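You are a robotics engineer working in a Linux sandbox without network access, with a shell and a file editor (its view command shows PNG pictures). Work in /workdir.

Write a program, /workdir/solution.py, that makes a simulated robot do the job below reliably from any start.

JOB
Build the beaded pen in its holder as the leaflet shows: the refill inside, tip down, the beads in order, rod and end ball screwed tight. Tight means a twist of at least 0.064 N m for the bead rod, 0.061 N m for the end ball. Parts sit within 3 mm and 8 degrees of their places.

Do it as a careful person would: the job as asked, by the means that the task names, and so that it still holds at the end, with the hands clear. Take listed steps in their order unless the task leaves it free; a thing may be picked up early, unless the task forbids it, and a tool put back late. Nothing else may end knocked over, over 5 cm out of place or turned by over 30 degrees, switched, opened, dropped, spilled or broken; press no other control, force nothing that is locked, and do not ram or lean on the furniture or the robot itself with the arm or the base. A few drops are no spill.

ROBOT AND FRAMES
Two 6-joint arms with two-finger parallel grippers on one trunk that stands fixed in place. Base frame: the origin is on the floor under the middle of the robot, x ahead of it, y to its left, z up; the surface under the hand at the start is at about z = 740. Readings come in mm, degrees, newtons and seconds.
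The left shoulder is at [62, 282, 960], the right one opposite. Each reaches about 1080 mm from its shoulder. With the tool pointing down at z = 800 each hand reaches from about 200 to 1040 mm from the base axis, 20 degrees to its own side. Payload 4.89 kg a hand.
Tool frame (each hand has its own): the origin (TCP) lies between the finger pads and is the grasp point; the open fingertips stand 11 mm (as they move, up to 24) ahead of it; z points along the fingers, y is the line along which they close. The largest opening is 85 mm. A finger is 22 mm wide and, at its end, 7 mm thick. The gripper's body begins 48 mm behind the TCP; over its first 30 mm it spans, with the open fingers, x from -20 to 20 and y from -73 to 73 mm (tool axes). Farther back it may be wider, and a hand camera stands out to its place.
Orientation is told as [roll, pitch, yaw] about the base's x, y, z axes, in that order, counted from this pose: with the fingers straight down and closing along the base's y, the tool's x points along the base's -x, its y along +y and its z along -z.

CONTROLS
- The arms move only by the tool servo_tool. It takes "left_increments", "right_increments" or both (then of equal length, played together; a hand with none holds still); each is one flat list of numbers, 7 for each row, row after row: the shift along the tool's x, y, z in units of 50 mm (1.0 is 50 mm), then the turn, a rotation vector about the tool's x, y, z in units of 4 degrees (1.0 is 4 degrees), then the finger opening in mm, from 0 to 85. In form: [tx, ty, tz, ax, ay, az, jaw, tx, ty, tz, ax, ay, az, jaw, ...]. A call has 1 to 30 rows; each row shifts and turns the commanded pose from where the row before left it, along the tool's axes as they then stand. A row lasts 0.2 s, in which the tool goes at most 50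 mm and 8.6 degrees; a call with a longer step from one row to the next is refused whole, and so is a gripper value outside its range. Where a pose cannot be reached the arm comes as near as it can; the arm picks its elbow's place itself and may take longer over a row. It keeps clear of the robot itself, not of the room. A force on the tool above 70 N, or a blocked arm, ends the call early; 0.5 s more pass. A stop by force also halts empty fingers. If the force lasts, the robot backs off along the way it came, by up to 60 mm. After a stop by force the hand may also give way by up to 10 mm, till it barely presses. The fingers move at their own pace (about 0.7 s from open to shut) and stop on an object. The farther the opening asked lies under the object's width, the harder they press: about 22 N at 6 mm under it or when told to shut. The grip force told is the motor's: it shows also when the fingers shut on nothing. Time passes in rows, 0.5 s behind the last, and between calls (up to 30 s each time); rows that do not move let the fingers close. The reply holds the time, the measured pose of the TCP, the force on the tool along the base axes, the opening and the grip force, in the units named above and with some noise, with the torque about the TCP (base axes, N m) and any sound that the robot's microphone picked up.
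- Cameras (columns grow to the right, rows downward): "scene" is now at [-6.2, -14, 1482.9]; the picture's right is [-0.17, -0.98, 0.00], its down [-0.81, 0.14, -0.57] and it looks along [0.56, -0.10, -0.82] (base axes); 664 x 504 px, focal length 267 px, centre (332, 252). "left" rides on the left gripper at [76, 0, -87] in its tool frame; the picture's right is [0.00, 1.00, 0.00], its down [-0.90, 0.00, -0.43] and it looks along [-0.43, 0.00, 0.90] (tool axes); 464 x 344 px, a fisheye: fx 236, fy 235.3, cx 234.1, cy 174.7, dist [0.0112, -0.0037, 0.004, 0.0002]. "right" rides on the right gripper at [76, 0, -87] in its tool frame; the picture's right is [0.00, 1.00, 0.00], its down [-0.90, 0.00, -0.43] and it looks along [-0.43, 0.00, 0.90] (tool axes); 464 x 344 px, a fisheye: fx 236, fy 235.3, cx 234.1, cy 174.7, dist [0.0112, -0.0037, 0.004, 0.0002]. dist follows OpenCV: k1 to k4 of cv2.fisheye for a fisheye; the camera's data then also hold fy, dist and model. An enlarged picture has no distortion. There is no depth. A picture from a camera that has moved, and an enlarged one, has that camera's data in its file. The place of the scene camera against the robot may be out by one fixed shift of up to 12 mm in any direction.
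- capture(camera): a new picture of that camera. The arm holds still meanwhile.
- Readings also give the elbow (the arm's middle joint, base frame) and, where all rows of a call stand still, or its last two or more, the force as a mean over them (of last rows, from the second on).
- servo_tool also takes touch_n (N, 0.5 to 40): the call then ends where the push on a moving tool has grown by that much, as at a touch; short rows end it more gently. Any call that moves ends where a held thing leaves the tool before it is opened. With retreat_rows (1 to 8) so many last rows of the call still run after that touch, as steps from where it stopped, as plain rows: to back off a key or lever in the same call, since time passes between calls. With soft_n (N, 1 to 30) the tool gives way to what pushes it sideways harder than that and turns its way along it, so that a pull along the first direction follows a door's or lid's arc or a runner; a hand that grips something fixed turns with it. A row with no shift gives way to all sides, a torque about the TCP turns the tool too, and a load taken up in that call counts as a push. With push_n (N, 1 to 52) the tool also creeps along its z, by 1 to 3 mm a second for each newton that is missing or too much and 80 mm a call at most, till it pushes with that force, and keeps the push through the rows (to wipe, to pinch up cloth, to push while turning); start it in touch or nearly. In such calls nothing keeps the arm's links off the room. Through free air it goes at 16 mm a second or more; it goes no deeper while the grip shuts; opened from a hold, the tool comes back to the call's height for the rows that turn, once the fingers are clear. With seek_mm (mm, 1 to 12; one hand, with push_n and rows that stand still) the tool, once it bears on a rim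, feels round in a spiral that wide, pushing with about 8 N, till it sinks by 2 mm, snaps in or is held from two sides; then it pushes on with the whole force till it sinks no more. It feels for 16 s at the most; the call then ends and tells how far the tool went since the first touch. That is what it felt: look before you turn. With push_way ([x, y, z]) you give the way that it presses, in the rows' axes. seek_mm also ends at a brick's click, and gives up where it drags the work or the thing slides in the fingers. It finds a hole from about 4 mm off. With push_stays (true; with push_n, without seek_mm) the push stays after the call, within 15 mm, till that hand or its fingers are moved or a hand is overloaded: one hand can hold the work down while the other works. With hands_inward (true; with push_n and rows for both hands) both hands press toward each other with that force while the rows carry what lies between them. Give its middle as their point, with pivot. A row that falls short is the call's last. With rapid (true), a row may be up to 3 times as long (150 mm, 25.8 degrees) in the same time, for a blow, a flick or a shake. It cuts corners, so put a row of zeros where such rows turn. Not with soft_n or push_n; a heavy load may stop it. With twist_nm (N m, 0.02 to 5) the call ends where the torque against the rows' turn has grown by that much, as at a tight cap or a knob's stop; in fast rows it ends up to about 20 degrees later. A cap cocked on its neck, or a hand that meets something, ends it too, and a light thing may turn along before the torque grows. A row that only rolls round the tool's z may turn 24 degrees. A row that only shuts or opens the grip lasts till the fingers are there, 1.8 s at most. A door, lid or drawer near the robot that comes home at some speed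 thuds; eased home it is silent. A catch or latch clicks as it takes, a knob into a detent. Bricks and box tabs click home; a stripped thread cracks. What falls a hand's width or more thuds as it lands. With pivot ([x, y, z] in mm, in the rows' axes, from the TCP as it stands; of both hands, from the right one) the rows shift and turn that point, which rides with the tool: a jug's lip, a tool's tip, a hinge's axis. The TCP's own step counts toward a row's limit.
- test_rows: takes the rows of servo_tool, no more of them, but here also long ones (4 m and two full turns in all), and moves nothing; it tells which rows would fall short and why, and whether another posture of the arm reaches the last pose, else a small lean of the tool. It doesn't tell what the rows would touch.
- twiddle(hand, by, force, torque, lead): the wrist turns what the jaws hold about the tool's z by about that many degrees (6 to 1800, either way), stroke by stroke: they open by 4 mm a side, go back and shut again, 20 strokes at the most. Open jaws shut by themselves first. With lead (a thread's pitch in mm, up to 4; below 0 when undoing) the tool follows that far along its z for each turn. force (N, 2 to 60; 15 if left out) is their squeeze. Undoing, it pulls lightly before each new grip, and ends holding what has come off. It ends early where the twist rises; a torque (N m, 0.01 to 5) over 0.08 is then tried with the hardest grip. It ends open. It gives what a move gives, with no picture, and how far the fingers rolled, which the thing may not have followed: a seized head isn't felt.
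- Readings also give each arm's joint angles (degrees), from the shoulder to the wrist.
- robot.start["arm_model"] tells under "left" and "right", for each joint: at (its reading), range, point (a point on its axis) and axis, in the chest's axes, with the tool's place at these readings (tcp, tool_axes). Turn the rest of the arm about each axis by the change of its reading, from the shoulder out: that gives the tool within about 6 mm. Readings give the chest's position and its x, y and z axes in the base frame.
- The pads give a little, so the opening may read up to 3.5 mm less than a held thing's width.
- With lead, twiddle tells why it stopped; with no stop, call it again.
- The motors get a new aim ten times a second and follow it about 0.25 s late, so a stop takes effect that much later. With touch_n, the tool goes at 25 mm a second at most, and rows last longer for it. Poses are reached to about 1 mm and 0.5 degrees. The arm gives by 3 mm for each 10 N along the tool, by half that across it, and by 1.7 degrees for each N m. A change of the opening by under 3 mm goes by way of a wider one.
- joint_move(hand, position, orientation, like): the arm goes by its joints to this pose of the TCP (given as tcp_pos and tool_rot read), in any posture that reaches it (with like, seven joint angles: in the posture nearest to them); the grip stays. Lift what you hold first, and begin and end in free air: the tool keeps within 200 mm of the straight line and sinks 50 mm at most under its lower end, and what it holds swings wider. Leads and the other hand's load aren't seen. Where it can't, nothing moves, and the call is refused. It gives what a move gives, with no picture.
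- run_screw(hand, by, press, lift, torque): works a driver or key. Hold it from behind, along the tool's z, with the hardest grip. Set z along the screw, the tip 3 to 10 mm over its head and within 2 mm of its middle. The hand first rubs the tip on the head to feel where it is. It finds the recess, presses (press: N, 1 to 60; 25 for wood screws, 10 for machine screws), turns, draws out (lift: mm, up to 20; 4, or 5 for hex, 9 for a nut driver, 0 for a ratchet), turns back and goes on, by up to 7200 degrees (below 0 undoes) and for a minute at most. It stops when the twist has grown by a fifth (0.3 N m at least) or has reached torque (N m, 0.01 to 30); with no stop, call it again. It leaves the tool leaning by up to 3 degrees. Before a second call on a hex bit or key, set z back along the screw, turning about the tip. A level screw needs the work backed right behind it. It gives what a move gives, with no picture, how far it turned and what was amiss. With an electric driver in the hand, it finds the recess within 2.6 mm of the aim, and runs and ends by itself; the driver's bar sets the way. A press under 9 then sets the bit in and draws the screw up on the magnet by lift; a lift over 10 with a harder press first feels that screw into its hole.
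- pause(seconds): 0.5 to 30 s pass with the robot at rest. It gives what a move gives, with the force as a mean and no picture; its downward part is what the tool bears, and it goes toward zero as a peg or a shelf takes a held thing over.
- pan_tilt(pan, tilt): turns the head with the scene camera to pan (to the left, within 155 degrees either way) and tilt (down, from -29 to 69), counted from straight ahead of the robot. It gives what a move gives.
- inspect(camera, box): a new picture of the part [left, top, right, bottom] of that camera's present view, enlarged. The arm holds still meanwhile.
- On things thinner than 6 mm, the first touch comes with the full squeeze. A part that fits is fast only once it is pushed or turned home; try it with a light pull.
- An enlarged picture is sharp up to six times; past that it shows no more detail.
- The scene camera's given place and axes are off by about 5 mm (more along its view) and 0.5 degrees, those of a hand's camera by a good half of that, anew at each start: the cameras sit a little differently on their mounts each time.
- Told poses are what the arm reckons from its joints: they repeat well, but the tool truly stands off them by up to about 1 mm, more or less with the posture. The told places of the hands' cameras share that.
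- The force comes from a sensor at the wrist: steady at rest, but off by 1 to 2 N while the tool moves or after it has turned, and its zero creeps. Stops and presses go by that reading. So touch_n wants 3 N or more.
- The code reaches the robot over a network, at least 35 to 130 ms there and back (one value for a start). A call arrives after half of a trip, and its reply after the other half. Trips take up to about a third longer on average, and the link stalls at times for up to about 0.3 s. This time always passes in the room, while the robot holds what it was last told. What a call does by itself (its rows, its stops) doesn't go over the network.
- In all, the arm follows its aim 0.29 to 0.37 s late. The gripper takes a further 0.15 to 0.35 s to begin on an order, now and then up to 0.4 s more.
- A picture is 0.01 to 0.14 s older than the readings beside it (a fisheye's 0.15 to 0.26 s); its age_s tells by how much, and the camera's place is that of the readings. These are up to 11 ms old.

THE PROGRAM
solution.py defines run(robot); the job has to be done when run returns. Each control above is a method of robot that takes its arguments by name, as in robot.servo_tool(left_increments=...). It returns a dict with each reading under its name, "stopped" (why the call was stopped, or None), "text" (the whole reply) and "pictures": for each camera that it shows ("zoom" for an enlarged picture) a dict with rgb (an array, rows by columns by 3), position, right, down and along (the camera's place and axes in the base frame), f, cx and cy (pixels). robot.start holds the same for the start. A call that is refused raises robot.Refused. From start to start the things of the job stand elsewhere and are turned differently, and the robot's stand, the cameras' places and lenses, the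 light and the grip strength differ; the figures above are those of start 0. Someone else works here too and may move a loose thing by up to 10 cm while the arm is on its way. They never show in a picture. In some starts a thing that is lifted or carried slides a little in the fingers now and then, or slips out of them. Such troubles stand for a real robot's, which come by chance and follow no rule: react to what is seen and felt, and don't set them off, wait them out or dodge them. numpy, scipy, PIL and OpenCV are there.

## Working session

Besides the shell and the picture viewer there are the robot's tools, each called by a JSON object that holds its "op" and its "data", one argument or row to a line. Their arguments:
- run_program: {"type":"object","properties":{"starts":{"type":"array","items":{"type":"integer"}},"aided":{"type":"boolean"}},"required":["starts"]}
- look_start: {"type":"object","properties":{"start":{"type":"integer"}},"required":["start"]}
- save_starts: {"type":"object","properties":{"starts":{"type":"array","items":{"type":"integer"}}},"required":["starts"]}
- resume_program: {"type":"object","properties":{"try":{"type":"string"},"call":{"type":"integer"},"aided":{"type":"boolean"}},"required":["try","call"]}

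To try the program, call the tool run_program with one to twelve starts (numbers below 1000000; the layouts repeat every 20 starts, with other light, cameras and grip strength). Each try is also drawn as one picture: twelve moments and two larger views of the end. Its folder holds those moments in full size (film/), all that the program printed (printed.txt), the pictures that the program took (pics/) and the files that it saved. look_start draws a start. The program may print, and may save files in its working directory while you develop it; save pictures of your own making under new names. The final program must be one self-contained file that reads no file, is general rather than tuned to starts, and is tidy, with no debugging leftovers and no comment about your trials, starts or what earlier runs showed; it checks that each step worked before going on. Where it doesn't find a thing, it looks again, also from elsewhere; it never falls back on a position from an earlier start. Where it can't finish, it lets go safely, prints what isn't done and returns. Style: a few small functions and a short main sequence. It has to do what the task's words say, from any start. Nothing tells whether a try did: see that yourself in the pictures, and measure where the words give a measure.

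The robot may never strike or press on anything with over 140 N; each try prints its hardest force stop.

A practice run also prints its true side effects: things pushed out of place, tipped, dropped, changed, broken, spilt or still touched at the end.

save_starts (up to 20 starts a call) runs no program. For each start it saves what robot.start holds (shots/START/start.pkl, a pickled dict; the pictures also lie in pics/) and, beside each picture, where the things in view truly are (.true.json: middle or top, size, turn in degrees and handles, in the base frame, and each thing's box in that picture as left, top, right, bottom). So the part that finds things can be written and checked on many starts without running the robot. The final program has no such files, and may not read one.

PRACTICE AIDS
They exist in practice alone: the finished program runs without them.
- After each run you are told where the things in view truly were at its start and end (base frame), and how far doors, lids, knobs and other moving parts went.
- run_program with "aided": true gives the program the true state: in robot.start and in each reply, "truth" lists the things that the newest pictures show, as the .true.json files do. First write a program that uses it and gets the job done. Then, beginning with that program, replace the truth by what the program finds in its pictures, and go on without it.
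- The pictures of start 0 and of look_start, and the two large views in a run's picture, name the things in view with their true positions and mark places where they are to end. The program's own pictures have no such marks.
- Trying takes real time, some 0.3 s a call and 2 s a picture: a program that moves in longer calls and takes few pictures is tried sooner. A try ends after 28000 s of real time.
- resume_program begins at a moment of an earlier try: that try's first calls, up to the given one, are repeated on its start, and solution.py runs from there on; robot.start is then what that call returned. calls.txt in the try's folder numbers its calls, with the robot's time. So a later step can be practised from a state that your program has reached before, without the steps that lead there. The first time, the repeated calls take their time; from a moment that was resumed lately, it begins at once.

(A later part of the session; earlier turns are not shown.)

```bash
cd /workdir && sed -n 330,760p solution.py
```

```text
    "white": (-0.12, 0.31, 0.15), "grey": (-0.12, 0.28, -0.2), "brown": (0.19, 0.08, -1.2),
    "brass": (0.2, -0.6, -0.6), "gold": (0.07, -0.3, -0.5), "yellow": (0.02, -0.72, 0),
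    "green": (-0.6, -0.2, -0.4), "teal": (-0.5, 0.25, -0.85), "blue": (-0.22, 0.78, -1),
    "pink": (0.27, 0.46, -0.25), "purple": (0.21, 0.98, -0.85), "steel": (-0.12, 0.27, -0.65)}


def tints(rgb):
    r, g, b = np.moveaxis(np.log(rgb + 4), -1, 0)
    return np.stack([r - g, b - g, g], -1)


def unlike(tint, colours):
    """How far a tint is from the nearest of the colours, pale or deep, whatever its brightness."""
    grey = np.array(PALETTE["grey"][:2])
    return np.min([norm(tint[..., :2] - grey - depth * (PALETTE[colour][:2] - grey), axis=-1)
                   for colour, depth in product(colours, (1, 1.25, 1.5, 2))], 0)


class Survey:
    """The table around a place as seen from one eye, as a map at 1 mm a pixel."""

    def __init__(self, views, around):
        self.eye, self.corner = views[0].eye, np.r_[around[:2] - 550, TABLE + 8]
        grid = self.corner + np.dstack([*np.mgrid[:1100, :1100][::-1], np.zeros((1100, 1100))])
        rgb = np.zeros(grid.shape, np.float32)
        for view in views:
            inside = view.sample(np.ones(view.rgb.shape[:2], np.float32), grid) > 0.999
            rgb[inside] = view.sample(view.rgb, grid)[inside]
        tint = tints(cv2.GaussianBlur(rgb, (0, 0), 0.8))
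        warm = (tint[..., 0] > 0.03) & (tint[..., 1] < -0.2)
        if warm.sum() < 1000:
            raise Trouble("the table is not in view")
        self.wood = np.median(tint[warm & (tint[..., 2] >= np.median(tint[warm, 2]))], 0)
        tint -= self.wood
        wood = np.float32(warm & (abs(tint[..., 0]) < 0.13))[..., None]      # its cast varies in the shade
        tint[..., :2] -= cv2.blur(tint[..., :2] * wood, (61, 61)) / (cv2.blur(wood, (61, 61))[..., None] + 0.05)
        self.tint, self.edges = tint, thin_edges(rgb)
        self.labels = np.argmin([self.distance(tint, colour) for colour in PALETTE], 0)

    @staticmethod
    def distance(tint, colour):
        return np.sqrt((tint - np.float32(PALETTE[colour])) ** 2 @ np.float32([1.5, 1, 0.1]))

    def mask(self, colours):
        return np.uint8(np.isin(self.labels, [list(PALETTE).index(c) for c in colours]))

    def patches(self, colours, area):
        """Patches of about that area that are not drawn on paper: (misfit, their table points)."""
        mask = cv2.morphologyEx(self.mask(colours), cv2.MORPH_CLOSE, np.ones((3, 3)))
        mask = cv2.morphologyEx(mask, cv2.MORPH_OPEN, np.ones((4, 4) if area > 500 else (2, 2)))
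        _, numbers, boxes, _ = cv2.connectedComponentsWithStats(mask)
        paper, table, found = self.mask(["white"]), self.mask(["wood", "shade", "slate", "grey"]), []
        for n, (x, y, w, h, size) in enumerate(boxes):
            window = np.s_[max(y - 12, 0):y + h + 12, max(x - 12, 0):x + w + 12]
            if n and area / (6 if area > 500 else 12) < size < area * 5:
                own = numbers[window] == n
                if paper[window][~own].mean() < 0.4:
                    points = np.argwhere(own)[:, ::-1] + [window[1].start, window[0].start] + self.corner[:2]
                    found.append((abs(np.log(size / area)) + 1 - table[window][~own].mean(), points))
        return sorted(found, key=lambda patch: patch[0])

    def discs(self, colours, radius):
        """Round things of about that radius and one of the colours: (misfit, their table point)."""
        y, x = np.mgrid[-13:14, -13:14]
        far = np.hypot(x, y) + 1e-6
        rim, face = np.exp(-(far - 0.9 * radius) ** 2), abs(far - 4) < 1.2
        roundness = sum(cv2.filter2D(self.edges[..., n], -1, rim * way / far ** 2)
                        for n, way in enumerate((x * x - y * y, 2 * x * y))) * 1.8 / rim.sum()
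        tint = cv2.filter2D(self.tint, -1, face / face.sum())
        misfit = 1 - roundness + np.min([self.distance(tint, colour) for colour in colours], 0)
        peaks = np.argwhere((misfit == cv2.erode(misfit, np.ones((21, 21)))) & (misfit < 1.1))
        return [(2 * misfit[y, x], self.corner[None, :2] + (x, y)) for y, x in peaks]

    def ray(self, points):
        """The line of sight through the middle of a patch."""
        return self.eye, np.r_[points.mean(0), self.corner[2]] - self.eye

    def erase(self, point):
        """Forget what showed at a point."""
        x, y = (at_height((self.eye, point - self.eye), self.corner[2]) - self.corner)[:2].astype(int).clip(13)
        self.edges[y - 13:y + 13, x - 13:x + 13] = 0

    def leaflet(self, holder):
        """The middle of the leaflet's foot, with x along it and y away from the holder."""
        paper = cv2.morphologyEx(self.mask(["white", "grey"]), cv2.MORPH_OPEN, np.ones((7, 7)))
        rim = paper & cv2.dilate(self.mask(["wood", "shade"]), np.ones((7, 7)))
        points = np.argwhere(rim)[:, ::-1] + self.corner[:2] - holder[:2]
        points = np.c_[points, 0 * points[:, 0]][norm(points, axis=1) < 380]
        frames = [pose(turn=UP * a) for a in np.arange(-180, 10, 1.0)]
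        counts = np.array([np.histogram(points @ f[:3, 1], np.arange(60, 260, 4))[0] for f in frames])
        turn, step = np.unravel_index(counts.argmax(), counts.shape)
        along, away = (points @ frames[turn][:3, :2]).T
        along = np.sort(along[abs(away - 62 - 4 * step) < 4])
        foot = max(np.split(along, np.flatnonzero(np.diff(along) > 60) + 1), key=len)
        if len(foot) < 150 or abs(np.ptp(foot) - 420) > 40:
            raise Trouble("the leaflet is not in view")
        return pose(holder) @ frames[turn] @ pose(((foot[0] + foot[-1]) / 2, 60 + 4 * step, 0))


# ---------------------------------------------------------------- the arm

def yaw_of(tool):
    """The tool's yaw, in the range that the right wrist passes without meeting its stop."""
    middle = heading(tool[:3, 3] - RIGHT_SHOULDER) - 12
    return (heading(tool[:3, 1]) - 90 - middle + 180) % 360 - 180 + middle


def path(start, goal, stride=45.0):
    """Poses from start to goal, each a row's length from the last; start itself is left out."""
    spin = yaw_of(goal) - yaw_of(start)
    rest = turn_of(inv(start) @ pose(turn=-UP * spin) @ goal)
    shift = goal[:3, 3] - start[:3, 3]
    count = 1 + int(max(norm(shift) / stride, (abs(spin) + norm(rest)) / 8))
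    return [pin(pose(turn=UP * spin * t) @ start @ pose(turn=rest * t), (0, 0, 0), start[:3, 3] + shift * t)
            for t in np.arange(1, count + 1) / count]


class Hand:
    """One arm: goal is the pose its tool was last told, tool the one it reads."""

    def __init__(self, robot, side):
        self.robot, self.side, self.jaw, self.fix = robot, side, 85.0, np.eye(4)
        self.offset = np.zeros(3)         # from the tool's readings to where its camera puts it
        self.read(robot.start)
        self.lens = robot.start["pictures"][side]
        self.mount = pin(inv(self.tool) @ camera_of(self.lens), (0, 0, 0), LENS)

    def read(self, reply):
        turn = Rotation.from_euler("xyz", reply[f"{self.side}_tool_rot"], degrees=True).as_rotvec(degrees=True)
        self.goal = self.tool = pose(self.offset + reply[f"{self.side}_tcp_pos"], turn) @ aim(0)
        self.width = reply[f"{self.side}_gripper_width"]
        return reply["stopped"]

    @property
    def holding(self):
        return self.jaw == 0 and self.width > 1.2

    def rows(self, poses):
        steps = [inv(a) @ b for a, b in zip([self.goal] + poses, poses)]
        return {f"{self.side}_increments": [float(v) for s in steps for v in (*s[:3, 3] / 50, *turn_of(s) / 4, self.jaw)]}

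    def way(self, goals, stride=45.0):
        """The poses, a row apart, that lead from the present one through the goals."""
        poses = [self.goal]
        for goal in goals:
            poses += path(poses[-1], goal, stride)
        return poses

    def can(self, *goals):
        """Whether the arm can pass through the goals."""
        poses = self.way(goals)
        return "short" not in self.robot.test_rows(**self.rows(poses[:0:-1 - len(poses) // 30][::-1]))["text"]

    def move(self, *goals, jaw=None, stride=45.0, rest=1, **options):
        """Pass through the goals and rest for some rows; returns why it stopped short, or None."""
        self.jaw = self.jaw if jaw is None else jaw
        poses = self.way(goals, stride)
        poses = poses[1:] + poses[-1:] * rest
        for n in range(0, len(poses), 30):
            rows = poses[n:n + 30]
            if stopped := self.read(self.robot.servo_tool(**self.rows(rows), **options)):
                return stopped
            miss = inv(self.tool) @ rows[-1]
            if norm(miss[:3, 3]) > 4 or norm(turn_of(miss)) > 3:
                return "the arm fell short"
            if norm(miss[:3, 3]) < 0.8 and norm(turn_of(miss)) < 0.4:
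                self.goal = rows[-1]
            elif poses[n + 30:]:
                return self.move(*poses[n + 30:], rest=0, **options)
        return None

    def reach(self, *goals, **options):
        """Like move, but it must arrive."""
        if stopped := self.move(*goals, **options):
            raise Trouble(stopped)

    def look(self, point, radius):
        """An enlarged picture of what lies within the radius of a point."""
        x, y, z = seen = apply(inv(self.tool @ self.mount @ self.fix), point)
        off = np.arctan2(np.hypot(x, y), z)
        bent = off * (1 + np.dot(self.lens["dist"], off ** np.array([2, 4, 6, 8])))
        middle = np.array([self.lens["cx"], self.lens["cy"]]) + self.lens["f"] * bent * unit(np.array([x, y]))
        half = int(np.clip(self.lens["f"] * radius / norm(seen), 38, 120))
        middle = middle.clip(half, np.array(self.lens["rgb"].shape[1::-1]) - half).astype(int)
        reply = self.robot.inspect(camera=self.side, box=[int(v) for v in (*middle - half, *middle + half)])
        picture = reply["pictures"]["zoom"]
        change = picture["position"] - apply(self.tool, LENS)
        self.offset, self.tool, self.goal = self.offset + change, pose(change) @ self.tool, pose(change) @ self.goal
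        return View(picture, self.fix, self.tool, self.width)


def fingertip(jaw):
    """How far the fingertips stand ahead of the TCP at an opening."""
    return np.interp(jaw, [24, 40, 60, 85], [FINGERTIP, 23, 19, 11])


def gripper(jaw):
    """Points on the outside of the fingers, the gripper's body, the wrist and the camera."""
    points = []
    for z, side in product((FINGERTIP, 18, 11, 3, -5, -12, -20, -28, -36, -48, -63, -78), (-1, 1)):
        thick, wide = np.interp(z, [-48, -35, -20, -11, 11, 18], [60, 50, 24, 13, 13, 7]), 11 + 3 * (z < -11) + 6 * (z < -40)
        ys = np.linspace(jaw / 2 * (z > -40), min(jaw / 2 + thick, 73), 3 + int(thick / 7))
        points += product(np.linspace(-wide, wide, 5), side * ys, [min(z, fingertip(jaw - 8))])
    for z, a in product((-78, -110, -142, -175, -210, -250, -290), np.radians(np.arange(0, 360, 15))):
        points.append(np.interp(z, [-210, -142], [60, 42]) * np.array([np.cos(a), np.sin(a), 0]) + UP * z)
    points += product(np.arange(40, 101, 12), np.arange(-24, 25, 12), (-72, -95, -120))
    return np.array(points)


def with_arm(tool, points):
    """The tool's points in the base frame, with points under the wrist joints that carry it."""
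    wrist = apply(tool, -242 * UP)
    out = wrist - RIGHT_SHOULDER
    side = apply(pose(turn=UP * (heading(out) - np.degrees(np.arcsin(134 / max(norm(out[:2]), 134))))), (0, 1, 0))
    joint = wrist + 100 * unit(np.cross(side, tool[:3, 2]))
    return np.vstack([apply(tool, points), joint - np.arange(-60, 200, 30)[:, None] * side - 70 * UP])


# ---------------------------------------------------------------- what is in the way

def block(frame, top, size=(0, 0), radius=0.0):
    """An upright solid: a rectangle in the frame's xy, widened by a radius, up to a height."""
    return [*frame[:2, 3], *unit(frame[:2, 0]), size[0] / 2, size[1] / 2, radius, top]


def gaps(blocks, points):
    """For each point and block, how far the point lies beside it and above it."""
    x, y, c, s, long, wide, radius, top = np.array(blocks).T
    dx, dy = points[:, :1] - x, points[:, 1:2] - y
    aside = np.hypot((abs(c * dx + s * dy) - long).clip(0), (abs(c * dy - s * dx) - wide).clip(0))
    return aside - radius - 1e-6, points[:, 2:] - top


def clearance(blocks, points):
    """How far the points keep from the blocks. Heights are known best, so they count fivefold."""
    aside, above = gaps(blocks, points)
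    return np.maximum(aside, 5 * above).min()


def roomiest(options, blocks, points, wanted):
    """The poses of (cost, tool pose) options, best first once crowding is added to the cost."""
    queue = [(cost, n, False, tool) for n, (cost, tool) in enumerate(options)]
    heapify(queue)
    while queue:
        cost, n, judged, tool = heappop(queue)
        if judged:
            yield tool
        elif abs(yaw_of(tool) - heading(tool[:3, 3] - RIGHT_SHOULDER) + 12) < 165:
            room = clearance(blocks, with_arm(tool, points))
            if room > 0.5:
                heappush(queue, (cost + 6 * max(1 - room / wanted, 0) ** 2, n, True, tool))

# ---------------------------------------------------------------- the parts

@dataclass(eq=False)
class Part:
    """Heights are along the part's own axis, but those of its foot are over the table."""
    name: str
    shape: Shape
    colour: str
    mark: float              # the height at which that colour shows
    kept: float              # its foot's height where it is laid out
    hold: float              # the height at which it is gripped
    width: float             # and its width there
    seat: float              # its foot's height in the finished pen
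    enter: float             # how far it must overlap what takes it before it may be let go
    screwed: bool = False

    @property
    def length(self):
        return self.shape.body[-1][0]

    @property
    def radius(self):
        return max(r for _, r in self.shape.body)

    @property
    def long(self):
        return self.shape in SLOTS

    def slices(self, frame):
        """Points along its axis, each with the radius there."""
        heights = np.linspace(0, self.length, 3 + int(self.length / 4))
        return zip(apply(frame, heights[:, None] * UP), self.shape.radius(heights))


STEPS = [
    Part("barrel", BARREL, "teal", 51, 6, 60, 13, 8, 26),
    Part("refill", REFILL, "blue", 74, 6, 66, 5.6, 21, 45),
    Part("bead rod", ROD, "brass", 18, 6, 60, 3, 80.2, 1.5, screwed=True),
    Part("pink bead", ROUND, "pink", 7.35, 0, 7.35, 16.2, 105.4, 12),
    Part("first spacer", SPACER, "gold", 3, 14, 3, 13.1, 120.2, 8),
    Part("dotted bead", DOTTED, "white", 11, 0, 8.1, 19, 126.1, 12),
    Part("second spacer", SPACER, "gold", 3, 14, 3, 13.1, 142.1, 8),
    Part("yellow bead", ROUND, "yellow", 7.35, 0, 7.35, 16.2, 148.1, 10),
    Part("end ball", BALL, "steel", 5.4, 14, 5.4, 13, 161.9, 2, screwed=True)]
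SLOTS = {BARREL: -46.0, REFILL: 0.0, ROD: 47.0}          # the long parts' places along the rack,
AREAS = {BARREL: 400, REFILL: 35, ROD: 220}              # the areas of their main colours from above
BANDS = {BARREL: [("brass", 0, 17), ("teal", 17, 71), ("brass", 71, 78)],      # and their colours by height
         REFILL: [("white", 8, 68), ("blue", 68, 77)], ROD: [("brass", 0, 25), ("brass", 25, 87)]}


# ---------------------------------------------------------------- the workplace

class Bench:
    """What is known of the table and the pen, with the hand that works there."""

    def __init__(self, robot):
        self.robot, self.hand = robot, Hand(robot, "right")
        self.things, self.slots, self.built, self.surveys = {}, {}, [], 0
        self.missed, self.grips = defaultdict(list), defaultdict(list)     # by part: where it was not; grips tried
        self.laid = {}                                                     # and where it was put down
        self.holder = self.pen = np.eye(4)
        self.map = self.rack = self.held = None       # held: the gripped part's pose in the tool frame
        self.table, self.facing, self.side = TABLE, 0.0, 0.0

    @property
    def tall(self):
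        """The height of the pen as far as it is built."""
        return max([POST.middle] + [part.seat + part.length for part in self.built])

    def blocks(self, *but):
        """All obstacles but the named ones."""
        pen = [block(pose(apply(self.pen, UP * self.tall)), self.table + self.tall, radius=11)] * bool(self.built)
        return [b for name, blocks in {**self.things, "pen": pen}.items() if name not in but for b in blocks]

    def route(self, goal, points):
        """The lowest way to the goal on which the tool's points keep clear of everything."""
        blocks = self.blocks() + [block(self.holder, self.table + (25 if self.built[2:] else 85), (4000, 4000))]
        way, lifts = self.hand.way([goal], stride=30), []
        for tool in way:
            aside, above = gaps(blocks, with_arm(tool, points))
            lifts.append((15 - above[aside < 15]).max(initial=0))
        lifts = maximum_filter1d(lifts, 3)
        lifts = np.minimum(np.maximum.accumulate(lifts), np.maximum.accumulate(lifts[::-1])[::-1])
        return [raised(tool, lift) for tool, lift in zip(way, lifts)] + [goal]

    def go(self, goals, jaw, above=0.0, load=()):
        """Go to, or to a height above, the first goal that the arm can reach; returns that goal."""
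        hand, failed = self.hand, []
        points = np.vstack([gripper(max(hand.width, jaw)), *load])
        for goal in takewhile(lambda _: len(failed) < 40, goals):
            if not any(alike(goal, other) for other in failed):
                up, *rest = self.route(raised(goal, above), points)
                if hand.can(up, *rest, goal):
                    if up[2, 3] > hand.goal[2, 3] + 0.1:
                        hand.reach(up, rest=0)
                    hand.reach(*rest, jaw=jaw, rest=2)
                    return goal
                failed.append(goal)
        raise Trouble("the hand cannot get there")

    def views(self, *points, radius, near=70):
        """Slanted pictures of some points, each from a side about a right angle from the others."""
        blocks, yaws, point = self.blocks(), [], np.mean(points, 0)
        while True:
            options = []
            for yaw, height, slant in product(self.facing + np.arange(-180, 180, 15), near + np.arange(0, 161, 40), (42, 28)):
                tool = pin(aim(yaw), (76 - (87 + height) * np.tan(np.radians(slant)), 0, height), point)
                sights = sight_lines(np.array(points), apply(tool, LENS), np.arange(16, 200, 6))
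                apart = min((abs((yaw - other + 180) % 360 - 180) for other in yaws), default=90)
                options.append((abs(apart - 90) / 20 + abs(yaw - self.side) / 150 + (height - near) / 80
                                + (slant < 30) + 4 * np.mean([clearance(blocks, s) < 3 for s in sights]), tool))
            yaws.append(yaw_of(self.go(roomiest(options, blocks, gripper(70), 30), jaw=70)))
            yield self.hand.look(point, radius)

    def shows(self, views, point, part):
        """Whether the part's colour shows at the point in one of the views."""
        spread = RNG.uniform(-1, 1, (1, 200, 2)) * min(part.radius * 0.65, 5)
        seen = [np.median(tints(v.sample(v.rgb, point + spread @ v.camera[:3, :2].T)[0]), 0) for v in views]
        return unlike(seen - self.map.wood, [part.colour]).min() < 0.28


def head_survey(robot, around):
    """A survey through the head camera, from four enlarged pictures."""
    tiles = [robot.inspect(camera="scene", box=[x, y, x + 200, y + 150]) for x, y in product((137, 327), (107, 247))]
    return Survey([View(tile["pictures"]["zoom"]) for tile in tiles], around)


def survey(bench):
    """Map the table through the hand camera, each time from another place."""
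    hand, centre = bench.hand, bench.holder[:3, 3]
    turn, aside = [(0, 0), (-35, -130), (35, 130), (25, -70), (-25, 70)][bench.surveys % 5]
    bench.surveys, bench.side = bench.surveys + 1, bench.facing + turn
    frame = pose(centre, UP * bench.facing)
    bench.go([pin(aim(bench.side, 6), LENS, apply(frame, (-70, aside, 470 - back / 2)) - (back, back, 0))
              for back in (0, 50, 100)], jaw=85)
    frame = pose(apply(frame, (-40, aside, 0)), UP * bench.side)
    tiles = ((250, -300), (250, 300), (0, -330), (0, 330), (0, 0))
    bench.map = Survey([hand.look(apply(frame, (*tile, 0)), 200) for tile in tiles], centre)
    note_things(bench)


def note_leaflet(bench, foot):
    """Note the leaflet, which leans back, and keep away from what is behind it or far beside it."""
    bench.things["leaflet"] = [block(foot @ pose((0, 100 + 9 * n, 0)), TABLE + 25 * (n + 1), (460, 200)) for n in range(11)]
    bench.things["beyond"] = [block(foot @ pose((x, y, 0)), TABLE + top, (long, 200))
                              for x, y, top, long in ((0, 320, 1000, 3000), (950, 120, 280, 1000))]


def note_things(bench):
    """Note the leaflet, the bead board, the rack and the loose parts of the last survey."""
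    things, seen, table = bench.things, bench.map, bench.table
    with suppress(Trouble):
        note_leaflet(bench, seen.leaflet(bench.holder[:3, 3]))
    for _, points in seen.patches(["slate", "steel", "grey"], 15000)[::-1]:
        middle, size, turn = cv2.minAreaRect(np.float32(points))
        if min(size) > 110 and max(size) < 150 and norm(middle - bench.holder[:2, 3]) < 400:
            board = pose((*middle, 0), UP * turn)
            things["board"] = [block(board, table + 8, (138, 138))]
            things["pegs"] = [block(board @ pose((x, y, 0)), table + 29, radius=9) for x, y in product((-48, 0, 48), repeat=2)]
    for part in STEPS[len(bench.built):]:
        for ray in sightings(bench, part)[:part.kept < 10]:
            note_part(bench, part, pose(at_height(ray, table + part.kept + part.mark) - UP * part.mark))


def note_part(bench, part, frame):
    """Note where a part is; two parts that stand in the rack also tell where that is."""
    bench.things[part.name] = [block(pose(p), p[2] + 2 + r * norm(frame[:2, 2]), radius=r + 0.5) for p, r in part.slices(frame)]
    if part.long and frame[2, 2] > 0.95 and not bench.grips[part]:
        bench.slots[SLOTS[part.shape]] = np.r_[frame[:2, 3], bench.table]
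    for (a, p), (b, q) in combinations(sorted(bench.slots.items()), 2):
        if abs(norm(q - p) - (b - a)) < 8:
            bench.rack = pose(p, UP * heading(q - p)) @ pose((-a, 0, 0))
            bench.things["rack"] = [block(bench.rack, bench.table + 6, (140, 44)),
                                    block(bench.rack @ pose((-23, 0, 0)), bench.table + 36, (90, 38))]
            break


def sightings(bench, part):
    """Lines of sight to what may be the part, each from where its mark would be; likeliest first."""
```

```bash
cd /workdir && sed -n 760,1217p solution.py
```

```text
    """Lines of sight to what may be the part, each from where its mark would be; likeliest first."""
    seen, ranked = bench.map, []
    colours = [part.colour] + ["white"] * (part.shape is SPACER)       # its flat face mirrors the lamp
    for misfit, points in seen.patches(colours, AREAS[part.shape]) if part.long else seen.discs(colours, part.radius):
        spot = at_height(seen.ray(points), bench.table + (part.kept + part.mark if part.long else 11))
        sight = sight_lines(spot[None], seen.eye, np.arange(-30, 250, 3))[0]
        on_pen = bench.built and clearance([block(bench.holder, bench.table + bench.tall)], sight[sight[:, 2] > bench.table + 50]) < 10
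        on_peg = "pegs" in bench.things and clearance(bench.things["pegs"], spot[None] - UP * 50) < 0
        cost = misfit + (norm(spot - bench.holder[:3, 3]) / 400) ** 2 + on_peg * (-0.7 if part.kept > 10 else 1)
        if cost < 4 and not on_pen and clearance(bench.things["leaflet"], spot[None]) > 0:
            ranked.append((cost, (spot, seen.eye - spot)))
    if part.long and bench.rack is not None:
        ranked.append((1.0, (apply(bench.rack, (SLOTS[part.shape], 0, part.kept + part.mark)), UP)))
    ranked.sort(key=lambda entry: entry[0] + sum(norm(entry[1][0] - spot) < 15 for spot in bench.missed[part]))
    return [ray for _, ray in ranked]


def set_up(bench):
    """Park the left arm, find the holder and the leaflet, calibrate the hand camera and survey."""
    robot, hand, left = bench.robot, bench.hand, Hand(bench.robot, "left")
    left.move(raised(left.goal, 1150 - left.goal[2, 3]), pin(aim(0), (0, 0, 0), (110, 720, 1200)))
    hand.reach(raised(hand.goal, 1150 - hand.goal[2, 3]))
    for aside in (None, (380, -560, 1200), (650, -500, 1250)):
        if aside:
            hand.move(pin(aim(0), (0, 0, 0), aside))
        seen = head_survey(robot, np.array([600.0, 0, 0]))
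        for _, points in seen.patches(["brown"], 6000)[:3]:
            spot = at_height(seen.ray(points), TABLE + 18) - UP * 18
            with suppress(Trouble):
                leaflet = seen.leaflet(spot)
                note_leaflet(bench, leaflet)
                bench.holder, bench.facing = pose(spot), heading(leaflet[:3, 1])
                calibrate(bench)
                note_leaflet(bench, pose(bench.holder[:3, 3] - spot) @ leaflet)
                return survey(bench)
    raise Trouble("the holder was not found")


def calibrate(bench):
    """Look at the holder's socket from many sides; that tells its place and the camera's mount."""
    hand, top = bench.hand, UP * POST.middle

    def look(point, yaw, pitch, own, radius):
        options = [(abs(more) / 60, pin(aim(bench.facing + yaw + more, pitch), own, point)) for more in range(-120, 121, 20)]
        bench.go(roomiest(options, bench.blocks(), gripper(85), 20), jaw=85)
        return hand.look(point, radius)

    wide = look(apply(bench.holder, top), 0, 0, (-30, 0, 240), 95)
    post, match = locate([wide], POST, bench.holder, (28, 28, 0, 0, 0, 30))
    if match < 0.45:
        raise Trouble("that is not the holder")
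    seen = []
    for posture in ((0, 0, (0, 0, 150)), (-50, 0, (0, 0, 80)), (-50, 20, (30, 0, 100)), (0, 0, (40, 60, 80)),
                    (0, -20, (0, 0, 90)), (50, 0, (40, -60, 80)), (50, 0, (0, 0, 80))):
        view = look(apply(post, top), *posture, 28)
        frame, match = best_fit([view], POST, spun(post), (8, 8, 0, 0, 0, 12))
        frame, match = locate([view], POST, frame, (3, 3, 4, 0, 0, 8))
        if match > 0.6:
            seen.append((view, view.pixels(apply(frame, top))))
    if len(seen) < 6:
        raise Trouble("the socket does not show well")

    def misses(x):
        for view, _ in seen:
            view.camera = view.told @ pose(x[3:6], x[6:])
        return np.r_[np.ravel([view.pixels(x[:3]) - pixel for view, pixel in seen]), x[3:6] / 3, x[6:] / 0.5,
                     x[2] - TABLE - POST.middle]

    x = least_squares(misses, np.r_[apply(post, top), np.zeros(6)], loss="soft_l1").x
    hand.fix = pose(x[3:6], x[6:])
    bench.holder, _ = best_fit([view for view, _ in seen], POST, spun(pose(x[:3] - top)), (0, 0, 0, 0, 0, 15))
    bench.pen, bench.table = bench.holder, bench.holder[2, 3]
    wide.camera = wide.told @ hand.fix
    plate, _ = locate([wide], PLATE, pose(x[:3] - top, UP * (bench.facing + 90)), (1, 1, 0, 0, 0, 35))
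    bench.things["table"] = [block(plate, bench.table, (4000, 4000))]
    bench.things["holder"] = [block(plate, bench.table + 8.5, (102, 56)), block(plate, x[2], radius=17)]


# ---------------------------------------------------------------- finding a part

def trace(bench, views, part, ray):
    """The pose of a long part on a line of sight, however it lies, from its sides and colours."""
    heights, bands = np.arange(1.5, part.length, 3), BANDS[part.shape]
    coloured = {(view, colour): cv2.GaussianBlur(np.float32(unlike(tints(view.rgb) - bench.map.wood, [colour]) < 0.2), (0, 0), 4)
                for view, (colour, _, _) in product(views, bands)}

    def axes(x):
        marks = at_height(ray, np.interp(x[:, 2:3], [-1, 1], [bench.table, ray[0][2] + 40])) + x[:, :3] * (10, 10, 0)
        return marks[:, None] + unit(x[:, None, 3:]) * (heights - part.mark)[:, None]

    def score(x):
        points = axes(x)
        total = (points[..., 2].min(1) - bench.table).clip(max=0)
        for view in views:
            side = unit(np.cross(x[:, None, 3:], view.eye - points)) * part.shape.radius(heights)[:, None]
            total += sum(view.edge_along(points + way * side, 3.0).clip(-0.2, 0.7).mean(1) for way in (-1, 1))
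            shares = [view.sample(coloured[view, colour], points[:, (low < heights) & (heights < high)]).mean(1)
                      for colour, low, high in bands]
            total += np.log(np.add(shares, 0.2)).mean(0)
        return total

    first, second = axes(climb(score, np.ones(6), 30000, 25)[None])[0, :2]
    return pin(swing(UP, second - first), UP * heights[0], first)


def fit_standing(bench, part, ray):
    """Views of a long part that stands in the rack, its pose and the share of it found."""
    guess, six = pose(ray[0] - UP * part.mark), part.shape is BARREL
    views = list(islice(bench.views(apply(guess, UP * part.length * 0.6), radius=50, near=110), 2))
    return views, *best_fit(views, replace(part.shape, middle=part.mark), spun(guess) if six else [guess],
                            (8, 8, 2, 4, 4, 12 * six), floor=bench.table + 37 * (part.shape is not ROD))


def fit_fallen(bench, part, ray):
    """The same for a long part that may lie any way."""
    views = list(islice(bench.views(at_height(ray, (bench.table + ray[0][2]) / 2), radius=100, near=110), 2))
    guess = trace(bench, views, part, ray)
    views += islice(bench.views(*apply(guess, np.linspace(0, UP * part.length, 5)), radius=55, near=110), 2)
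    shape = replace(part.shape, middle=part.length / 2)
    fits = [best_fit(views, shape, spun(g), (3, 3, 6, 5, 5, 12), axes=guess) for g in (guess, flipped(guess, 44))]
    return views, *max(fits, key=lambda fit: locate(views, replace(shape, lines=[]), fit[0], np.zeros(6))[1])      # by its ends


def fit_bead(bench, part, ray):
    """The same for a short part. One that fits a round bead better is not it."""
    looks, spot, shape = bench.views(ray[0], radius=30), ray[0], part.shape
    views, globe = list(islice(looks, 2)), replace(shape if shape.balls else ROUND, rings=[])
    frame, match = locate(views, globe, pose(spot - UP * globe.middle), (8, 8, 10, 0, 0, 0))
    if not shape.balls:
        rival, (frame, match) = match, locate(views, shape, pose(spot - UP * shape.middle), (8, 8, 10, 4, 4, 0))
        if rival < 0.75 and match < 0.7:
            guesses = [pin(pose(turn=UP * turn) @ pose(turn=(0, lean, 0)), UP * shape.middle, spot)
                       for lean, turn in product((30, 60, 90), range(0, 360, 40))]
            leaning, share = locate(views, shape, best_fit(views, shape, guesses, (8, 8, 10, 18, 18, 18))[0], (1, 1, 1, 8, 8, 8))
            frame, match = (leaning, share) if share > match + 0.08 else (frame, match)
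        return views, frame, match * (match > rival)
    if match > FOUND and bench.shows(views, apply(frame, UP * part.mark), part) and (shape is ROUND or frame[2, 3] < bench.table + 11):
        while (hole := bore(views, frame, shape))[1] < 0.55 and len(views) < 5:
            views.append(next(looks))
        if hole[1] > 0.25 or shape is ROUND:
            frame, _ = locate(views, shape, hole[0], (0.4, 0.4, 0.4, 5, 5, 5))
    return views, frame, match


def find(bench, part, afresh):
    """The part's pose: from the last survey, or from a new one and with more places tried."""
    if afresh:
        survey(bench)
    rays = sightings(bench, part)[:5 if afresh else 3]
    rays[2:2] = [(apply(bench.pen, UP * (mouth(bench)[2] + part.mark - 4)), UP)] * afresh      # caught on the pen
    rays[:0] = [(bench.laid.pop(part), UP)] if part in bench.laid else []
    for ray in rays:
        for fit in [fit_standing, fit_fallen][:1 + afresh] if part.long else [fit_bead]:
            with suppress(Trouble):
                views, frame, match = fit(bench, part, ray)
                if match > FOUND - 0.08 * part.long and bench.shows(views, apply(frame, UP * part.mark), part):
                    sunk = max(bench.table - p[2] + r * norm(frame[:2, 2]) for p, r in part.slices(frame))
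                    return raised(frame, max(sunk, 0))
        bench.missed[part].append(ray[0])
    raise Trouble("it is not to be seen")


# ---------------------------------------------------------------- picking it up and putting it down

def upright(part, held):
    """The part's pose in the hand; one with two like ends is taken the way up that suits."""
    return flipped(held, part.hold) if not part.long and not part.screwed and held[2, 2] > 0.4 * held[0, 2] else held


def lean_of(part, held):
    """How far the hand must lean to set the held part on the pen; None if that grip does not serve."""
    x, y, z = held[:3, 2]
    lean = np.degrees(np.arctan2(x, -z))
    return lean if (part in STEPS or part.shape is ROD) and abs(y) < 0.2 and -56 < lean < 95 else None


def grips(bench, part, frame, slack):
    """Ways to grip the part, each with a cost. Those that only serve to move it cost the most."""
    hexagonal = part.shape is BARREL and frame[2, 2] > 0.9
    first = heading(frame[:3, 1] if hexagonal else frame[:3, 2])
    for yaw, pitch in product(first + np.arange(0, 360, 60 if hexagonal else 10), PITCHES):
        tool = aim(yaw, pitch)
        held = upright(part, inv(tool) @ frame)
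        lean, askew = lean_of(part, held), abs(held[1, 2])
        if part.shape.balls or (askew > 0.99 if part.width == part.length else askew < slack):
            cost = abs((yaw - bench.facing + 180) % 360 - 180) / 200 + abs(pitch) / 40
            cost += askew * 6 * (lean is not None or part.long)
            cost += 25 if lean is None else abs(lean) / 25 * part.screwed + (lean / 38) ** 2 + 2 * (lean < -25)
            for aside, past in product((0, -3.5, 3.5, -7, 7), (7.4, 5.9, 4.4, 2.9, 1.9)):
                yield (cost + aside ** 2 / (100 if part.long and frame[2, 2] < 0.5 else 25) + (7.4 - past) ** 2 / 12,
                       pin(tool, (aside, 0, fingertip(part.width) - past), apply(frame, UP * part.hold)))


def approach(bench, part, frame):
    """Bring the open fingers over the part; returns the grip, and the part as it will be held.

    Where there is no room for the usual grip, it is gripped at another height, by its ends or askew.
    """
    spot, tried = apply(frame, UP * part.hold), bench.grips[part]
    peg = [b for b in bench.things.get("pegs", []) if norm(b[:2] - spot[:2]) < 12]
    blocks = [b for b in bench.blocks(part.name) if b not in peg]
    holds = [part] + [replace(part, hold=z, width=2 * part.shape.radius(z)) for z in (45, 19) if part.long]
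    if part.shape is ROD and frame[2, 2] < 0.5:                      # the stem lies too low for a safe grip
        holds.reverse()
    ways = [(way, 0.2, 8) for way in holds] + [(way, 0.65, 28) for way in holds if part.long]
    ways += [(replace(part, width=part.length, hold=part.length / 2), 0.2, 8)] * (part.shape is not ROD)
    for way, slack, spare in ways:
        jaw = min(way.width + spare, 85)
        wider = [b for b in bench.things[part.name] if b[6] > way.width / 2 + 3 and part.long]
        options = [(cost + 5 * sum(alike(tool, other) for other in tried), tool) for cost, tool in grips(bench, way, frame, slack)]
        with suppress(Trouble):
            tried.append(bench.go(roomiest(options, blocks + wider, gripper(jaw), 8), jaw, above=35))
            return tried[-1], way
    raise Trouble("there is no room to grip it")


def pick(bench, part, frame):
    """Grip the part and lift it; returns the part as it is held, if it can go on the pen in that grip."""
    note_part(bench, part, frame)
    hand, (grip, way) = bench.hand, approach(bench, part, frame)
    spot = apply(frame, UP * way.hold)
    now, match = locate([hand.look(spot, 25)], part.shape, frame, (1.5, 1.5, 0, 0, 0, 0), floor=spot[2] - 25)
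    if match < 0.3:
        raise Trouble("it is no longer where it was")
    hand.reach(pose(now[:3, 3] - frame[:3, 3]) @ grip, touch_n=5)
    hand.reach(jaw=0, rest=3)
    if not way.width - 4 < hand.width < way.width + 2.5:
        raise Trouble("the fingers missed it")
    held = upright(part, inv(hand.tool) @ now)
    axis, middle = held[:3, 2], apply(held, UP * way.hold) * (1, 0, 1)
    if not part.shape.balls and abs(axis[1]) < 0.8:                  # the flat pads straighten it
        held = swing(axis, axis * (1, 0, 1)) @ held
    bench.held = pin(held, UP * way.hold, middle)
    del bench.things[part.name]
    bench.map.erase(apply(frame, UP * part.mark))
    hand.reach(raised(hand.goal, 45 if part.long else 25), stride=15, rest=0)
    return None if lean_of(way, bench.held) is None else way


def held_points(bench, part):
    """Points on the outside of the held part, as low as it may slide, in the tool's frame."""
    sunk = pose(-bench.hand.tool[2, :3] * SLIDE * part.long) @ bench.held
    return [p + r * np.vstack([np.eye(3), -np.eye(3)]) for p, r in part.slices(sunk)]


def free_place(bench, part):
    """Where to lay a part. The ball would roll hole up on the table, so it goes on a hole of the rack."""
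    if part.shape is BALL and bench.rack is not None:
        return apply(bench.rack, 35 * UP)
    centre = bench.holder[:3, 3]
    places = apply(pose(centre, UP * bench.facing), list(product(range(-140, 61, 20), range(-200, 201, 20), [0])))
    return max(places, key=lambda p: min(clearance(bench.blocks("table"), p[None] - 100 * UP), 90) - norm(p - centre) / 20)


def put_down(bench, part, source):
    """Stand the held part where it stood, or else lay it down, turned for a better grip."""
    hand, held, options = bench.hand, bench.held, []
    if part.long and source[2, 2] > 0.95:
        goals = [source @ inv(held)]
    else:
        place = free_place(bench, part)
        for turn, pitch in product(range(-150, 151, 30), PITCHES):
            tool = pin(aim(bench.facing + turn, pitch), apply(held, UP * part.length / 2), place + UP * part.radius)
            drop = max(place[2] + 2 - apply(tool, gripper(part.width))[:, 2].min(), 0)
            axis = (tool @ held)[:3, 2]
            amiss = abs(angle(axis, UP) - (90 if part.long else 60 * part.screwed))
            amiss += part.long * angle(axis, aim(bench.facing)[:3, 0]) / 5        # its top toward the robot
            options.append((amiss / 10 + drop / 3 + abs(pitch) / 60 + abs(turn) / 200, raised(tool, drop)))
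        goals = roomiest(options, bench.blocks("table"), gripper(part.width), 20)
    hand.move(bench.go(goals, 0, above=45, load=held_points(bench, part)), touch_n=4)
    bench.laid[part] = apply(hand.tool @ held, UP * part.mark)


def let_go(bench):
    """Open the fingers and lift them clear."""
    hand, bench.held = bench.hand, None
    hand.move(jaw=hand.jaw or min(hand.width + 10, 85), rest=3)
    hand.move(raised(hand.goal, 30), stride=15, rest=0)


# ---------------------------------------------------------------- putting it on the pen

def mouth(bench):
    """The shape that takes the next part, the height of its foot and the height of its top."""
    base = bench.built[0 if len(bench.built) < 3 else 2] if bench.built else None
    return (base.shape, base.seat, base.seat + base.length) if base else (POST, 0, POST.middle)


def lean_pen(bench, point):
    """The pen has play in its socket: lean its axis so that it passes through the point."""
    pivot = apply(bench.holder, UP * 30)
    bench.pen = pin(swing(UP, point - pivot) @ bench.holder, UP * 30, pivot)


def measure_mouth(bench, views):
    """Refine the pen's lean from the outline of what takes the next part."""
    shape, foot, top = mouth(bench)
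    shape = replace(upon(shape, foot, [(p.shape, p.seat) for p in bench.built]), middle=top - foot)
    frame, match = locate(views, shape, bench.pen @ pose(UP * foot), (1.6, 1.6, 0.3, 0, 0, 0), floor=bench.table + top - 30)
    if match > 0.5:
        lean_pen(bench, apply(frame, UP * shape.middle))


def measure_held(bench, part):
    """Measure the part's pose in the hand, for it may have slid; returns the picture."""
    hand, guess = bench.hand, bench.hand.tool @ bench.held
    view = hand.look(apply(guess, UP * (part.length / 2 - 6)), 48 if part.long else 24)
    shape, roll = replace(part.shape, middle=part.hold), 12 if part.shape is ROUND else 2
    frame, match = locate([view], shape, guess, (3, 0.8, 3, roll, 10, roll), axes=hand.tool)
    if match < 0.6:
        slid = [raised(turned, -13 * n) for n, turned in product(range(1 + 2 * part.long), spun(guess))]
        wider = best_fit([view], shape, slid, (8, 3, 8, 10, 30, roll), axes=hand.tool)
        frame, match = max((frame, match), wider, key=lambda fit: fit[1] - 0.12 * (fit is wider))
    if match < 0.42 or not hand.holding:
        raise Trouble("it does not show in the fingers")
    bench.held = inv(hand.tool) @ frame
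    return view


def over_pen(bench, part, height, yaw):
    """The tool's pose that holds the part on the pen's axis with its foot at that height."""
    spin = yaw - yaw_of(bench.pen @ pose(UP * height) @ inv(bench.held))
    if part.shape is BARREL:
        spin = round(spin / 60) * 60
    return bench.pen @ pose(UP * height, UP * spin) @ inv(bench.held)


def overlap(bench):
    """How far the held part reaches past the top of what takes it."""
    return mouth(bench)[2] - (inv(bench.pen) @ bench.hand.tool @ bench.held)[2, 3]


def rock(bench):
    """Press lightly while circling and rocking, so that the barrel's corners find the socket's."""
    hand, socket = bench.hand, bench.holder @ pose(UP * POST.middle)
    sways = [pose(0.7 * np.array([np.cos(n), np.sin(n), 0]), UP * 6 * np.sin(n * np.pi / 7)) for n in range(28)]
    hand.move(*[socket @ sway @ inv(socket) @ hand.goal for sway in sways], hand.goal,
              push_n=5, push_way=[float(v) for v in -hand.goal[2, :3]])


def insert(bench, part):
    """Carry the part to the pen, line it up and lower it until it is well engaged."""
    hand, top = bench.hand, mouth(bench)[2]
    lowest = max(part.seat - 2, top - 57) if part.long or part.screwed else max(part.seat + 4, top - 58)
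    options = [(abs(turn - 50 * part.screwed) / 100, over_pen(bench, part, lowest, bench.facing + turn))
               for turn in range(-180, 180, 20)]
    yaw = yaw_of(bench.go(roomiest(options, bench.blocks("pen", "holder"), gripper(part.width), 40), 0,
                          above=bench.tall + 17 + SLIDE * part.long - lowest, load=held_points(bench, part)))
    if part.long:
        measure_held(bench, part)
        hand.reach(over_pen(bench, part, bench.tall + 17, yaw), stride=15, rest=2)
    for nudge in ((0, 0), (0, 0), (1.2, 0), (-1.2, 0), (0, 1), (0, -1), (2.4, 0), (-2.4, 0)):
        view = measure_held(bench, part)
        if bench.built:
            measure_mouth(bench, [view])
        shift = pose(apply(aim(yaw), (*nudge, 0)))
        hand.reach(shift @ over_pen(bench, part, bench.tall + 4, yaw))
        hand.move(shift @ over_pen(bench, part, lowest, yaw), touch_n=4)
        if part.shape is BARREL and 10 < overlap(bench) < part.enter:
            rock(bench)
        if overlap(bench) > part.enter:
            return
        hand.reach(over_pen(bench, part, bench.tall + 17, yaw), stride=15, rest=2)
    raise Trouble("it does not go on")


def catch_thread(bench):
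    """Give the held part a first turn on its thread, so that it stays when it is let go."""
    hand = bench.hand
    if angle(hand.tool[:3, 2], -UP) < 15:
        turns = [bench.pen @ pose(-UP * a / 300, -UP * a) @ inv(bench.pen) for a in range(7, 155, 7)]
        hand.move(*[turn @ hand.goal for turn in turns])


def put_on(bench, part, afresh):
    """Fetch the part and set it on the pen; if that cannot be done in this grip, put it down."""
    source = find(bench, part, afresh)
    with suppress(Trouble):
        if way := pick(bench, part, source):
            insert(bench, way)
            return catch_thread(bench) if part.screwed else None
    if bench.held is not None and bench.hand.holding:
        put_down(bench, part, source)


def on_pen(bench, part):
    """Look at the pen; returns how far above its seat the part is (endless if it is not on it)."""
    shape = upon(part.shape, part.seat, [(p.shape, p.seat) for p in bench.built])
    bench.built.append(part)
    try:
        middle = apply(bench.pen, UP * (bench.tall + max(part.seat, bench.tall - 75)) / 2)
        views = list(islice(bench.views(middle, radius=45), 2))
        frame, match = locate(views, shape, bench.pen @ pose(UP * (part.seat + 1)), (5, 5, 5, 2, 2, 0), floor=bench.table + 56)
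        if match < 0.5 or not bench.shows(views, apply(frame, UP * part.mark), part):
            return np.inf
        lean_pen(bench, apply(frame, UP * (part.length if part.long else part.hold)))
        if not part.screwed:
            measure_mouth(bench, views)
        return frame[2, 3] - bench.table - part.seat
    finally:
        bench.built.pop()


def wrist_twist(bench):
    return np.mean([bench.robot.pause(seconds=0.5)["right_ft_torque"][2] for _ in range(3)])


def stroke(bench, grip):
    """Give the part a slow turn, which slips less than a quick one; returns the twist that it held."""
    hand = bench.hand
    hand.reach(grip, jaw=22, rest=2)
    hand.move(jaw=0, rest=4)
    hand.move(*[grip @ pose(turn=UP * 0.6 * n) for n in range(1, 91)], rest=0, twist_nm=2 * TIGHT)
    held = wrist_twist(bench)
    hand.move(jaw=22, rest=4)
    return held - wrist_twist(bench)


def tighten(bench, part):
    """Run the part home and finish with the pen upright; returns whether it twice measured tight."""
    hand, (above, lead) = bench.hand, (20, 1.0) if part.shape is ROD else (3, 0.5)
    level = part.seat + above + FINGERTIP
    grip, twists = pose(UP * level, -turn_of(bench.holder)) @ aim(bench.facing + 60), [0, 0]
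    bench.go([bench.pen @ grip], 22, above=part.seat + part.length + 45 - level)
    hand.reach(bench.pen @ grip, touch_n=5)
    if any(hand.read(bench.robot.twiddle(hand="right", by=1800, force=20, torque=0.1, lead=lead)) for _ in range(4)):
        while len(twists) < 12 and twists[-2] < 1.18 * TIGHT:
            twists = sorted(twists + [stroke(bench, raised(bench.holder @ grip, -2))])
    return twists[-2] > TIGHT


def add(bench, part):
    """Put one part on the pen, and try again for as long as it is not seen in its place."""
    rise = np.inf
    for attempt in range(ATTEMPTS):
        tight = not part.screwed
        with suppress(Trouble):
            if part.screwed and rise < 6:
                tight = tighten(bench, part)
            else:
                put_on(bench, part, afresh=attempt > 0)
        let_go(bench)
        with suppress(Trouble):
            rise = on_pen(bench, part)
            if tight and abs(rise) < (1.5 if part.screwed else 2.2):
                return bench.built.append(part)
    raise Trouble(f"the {part.name} could not be put in its place")


def run(robot):
    bench = Bench(robot)
    try:
        set_up(bench)
        for part in STEPS:
            add(bench, part)
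    except (Trouble, robot.Refused) as trouble:
        print("Not done:", ", ".join(part.name for part in STEPS[len(bench.built):]), "-", trouble)
    bench.hand.move(raised(bench.hand.goal, max(1050 - bench.hand.goal[2, 3], 0)))
```

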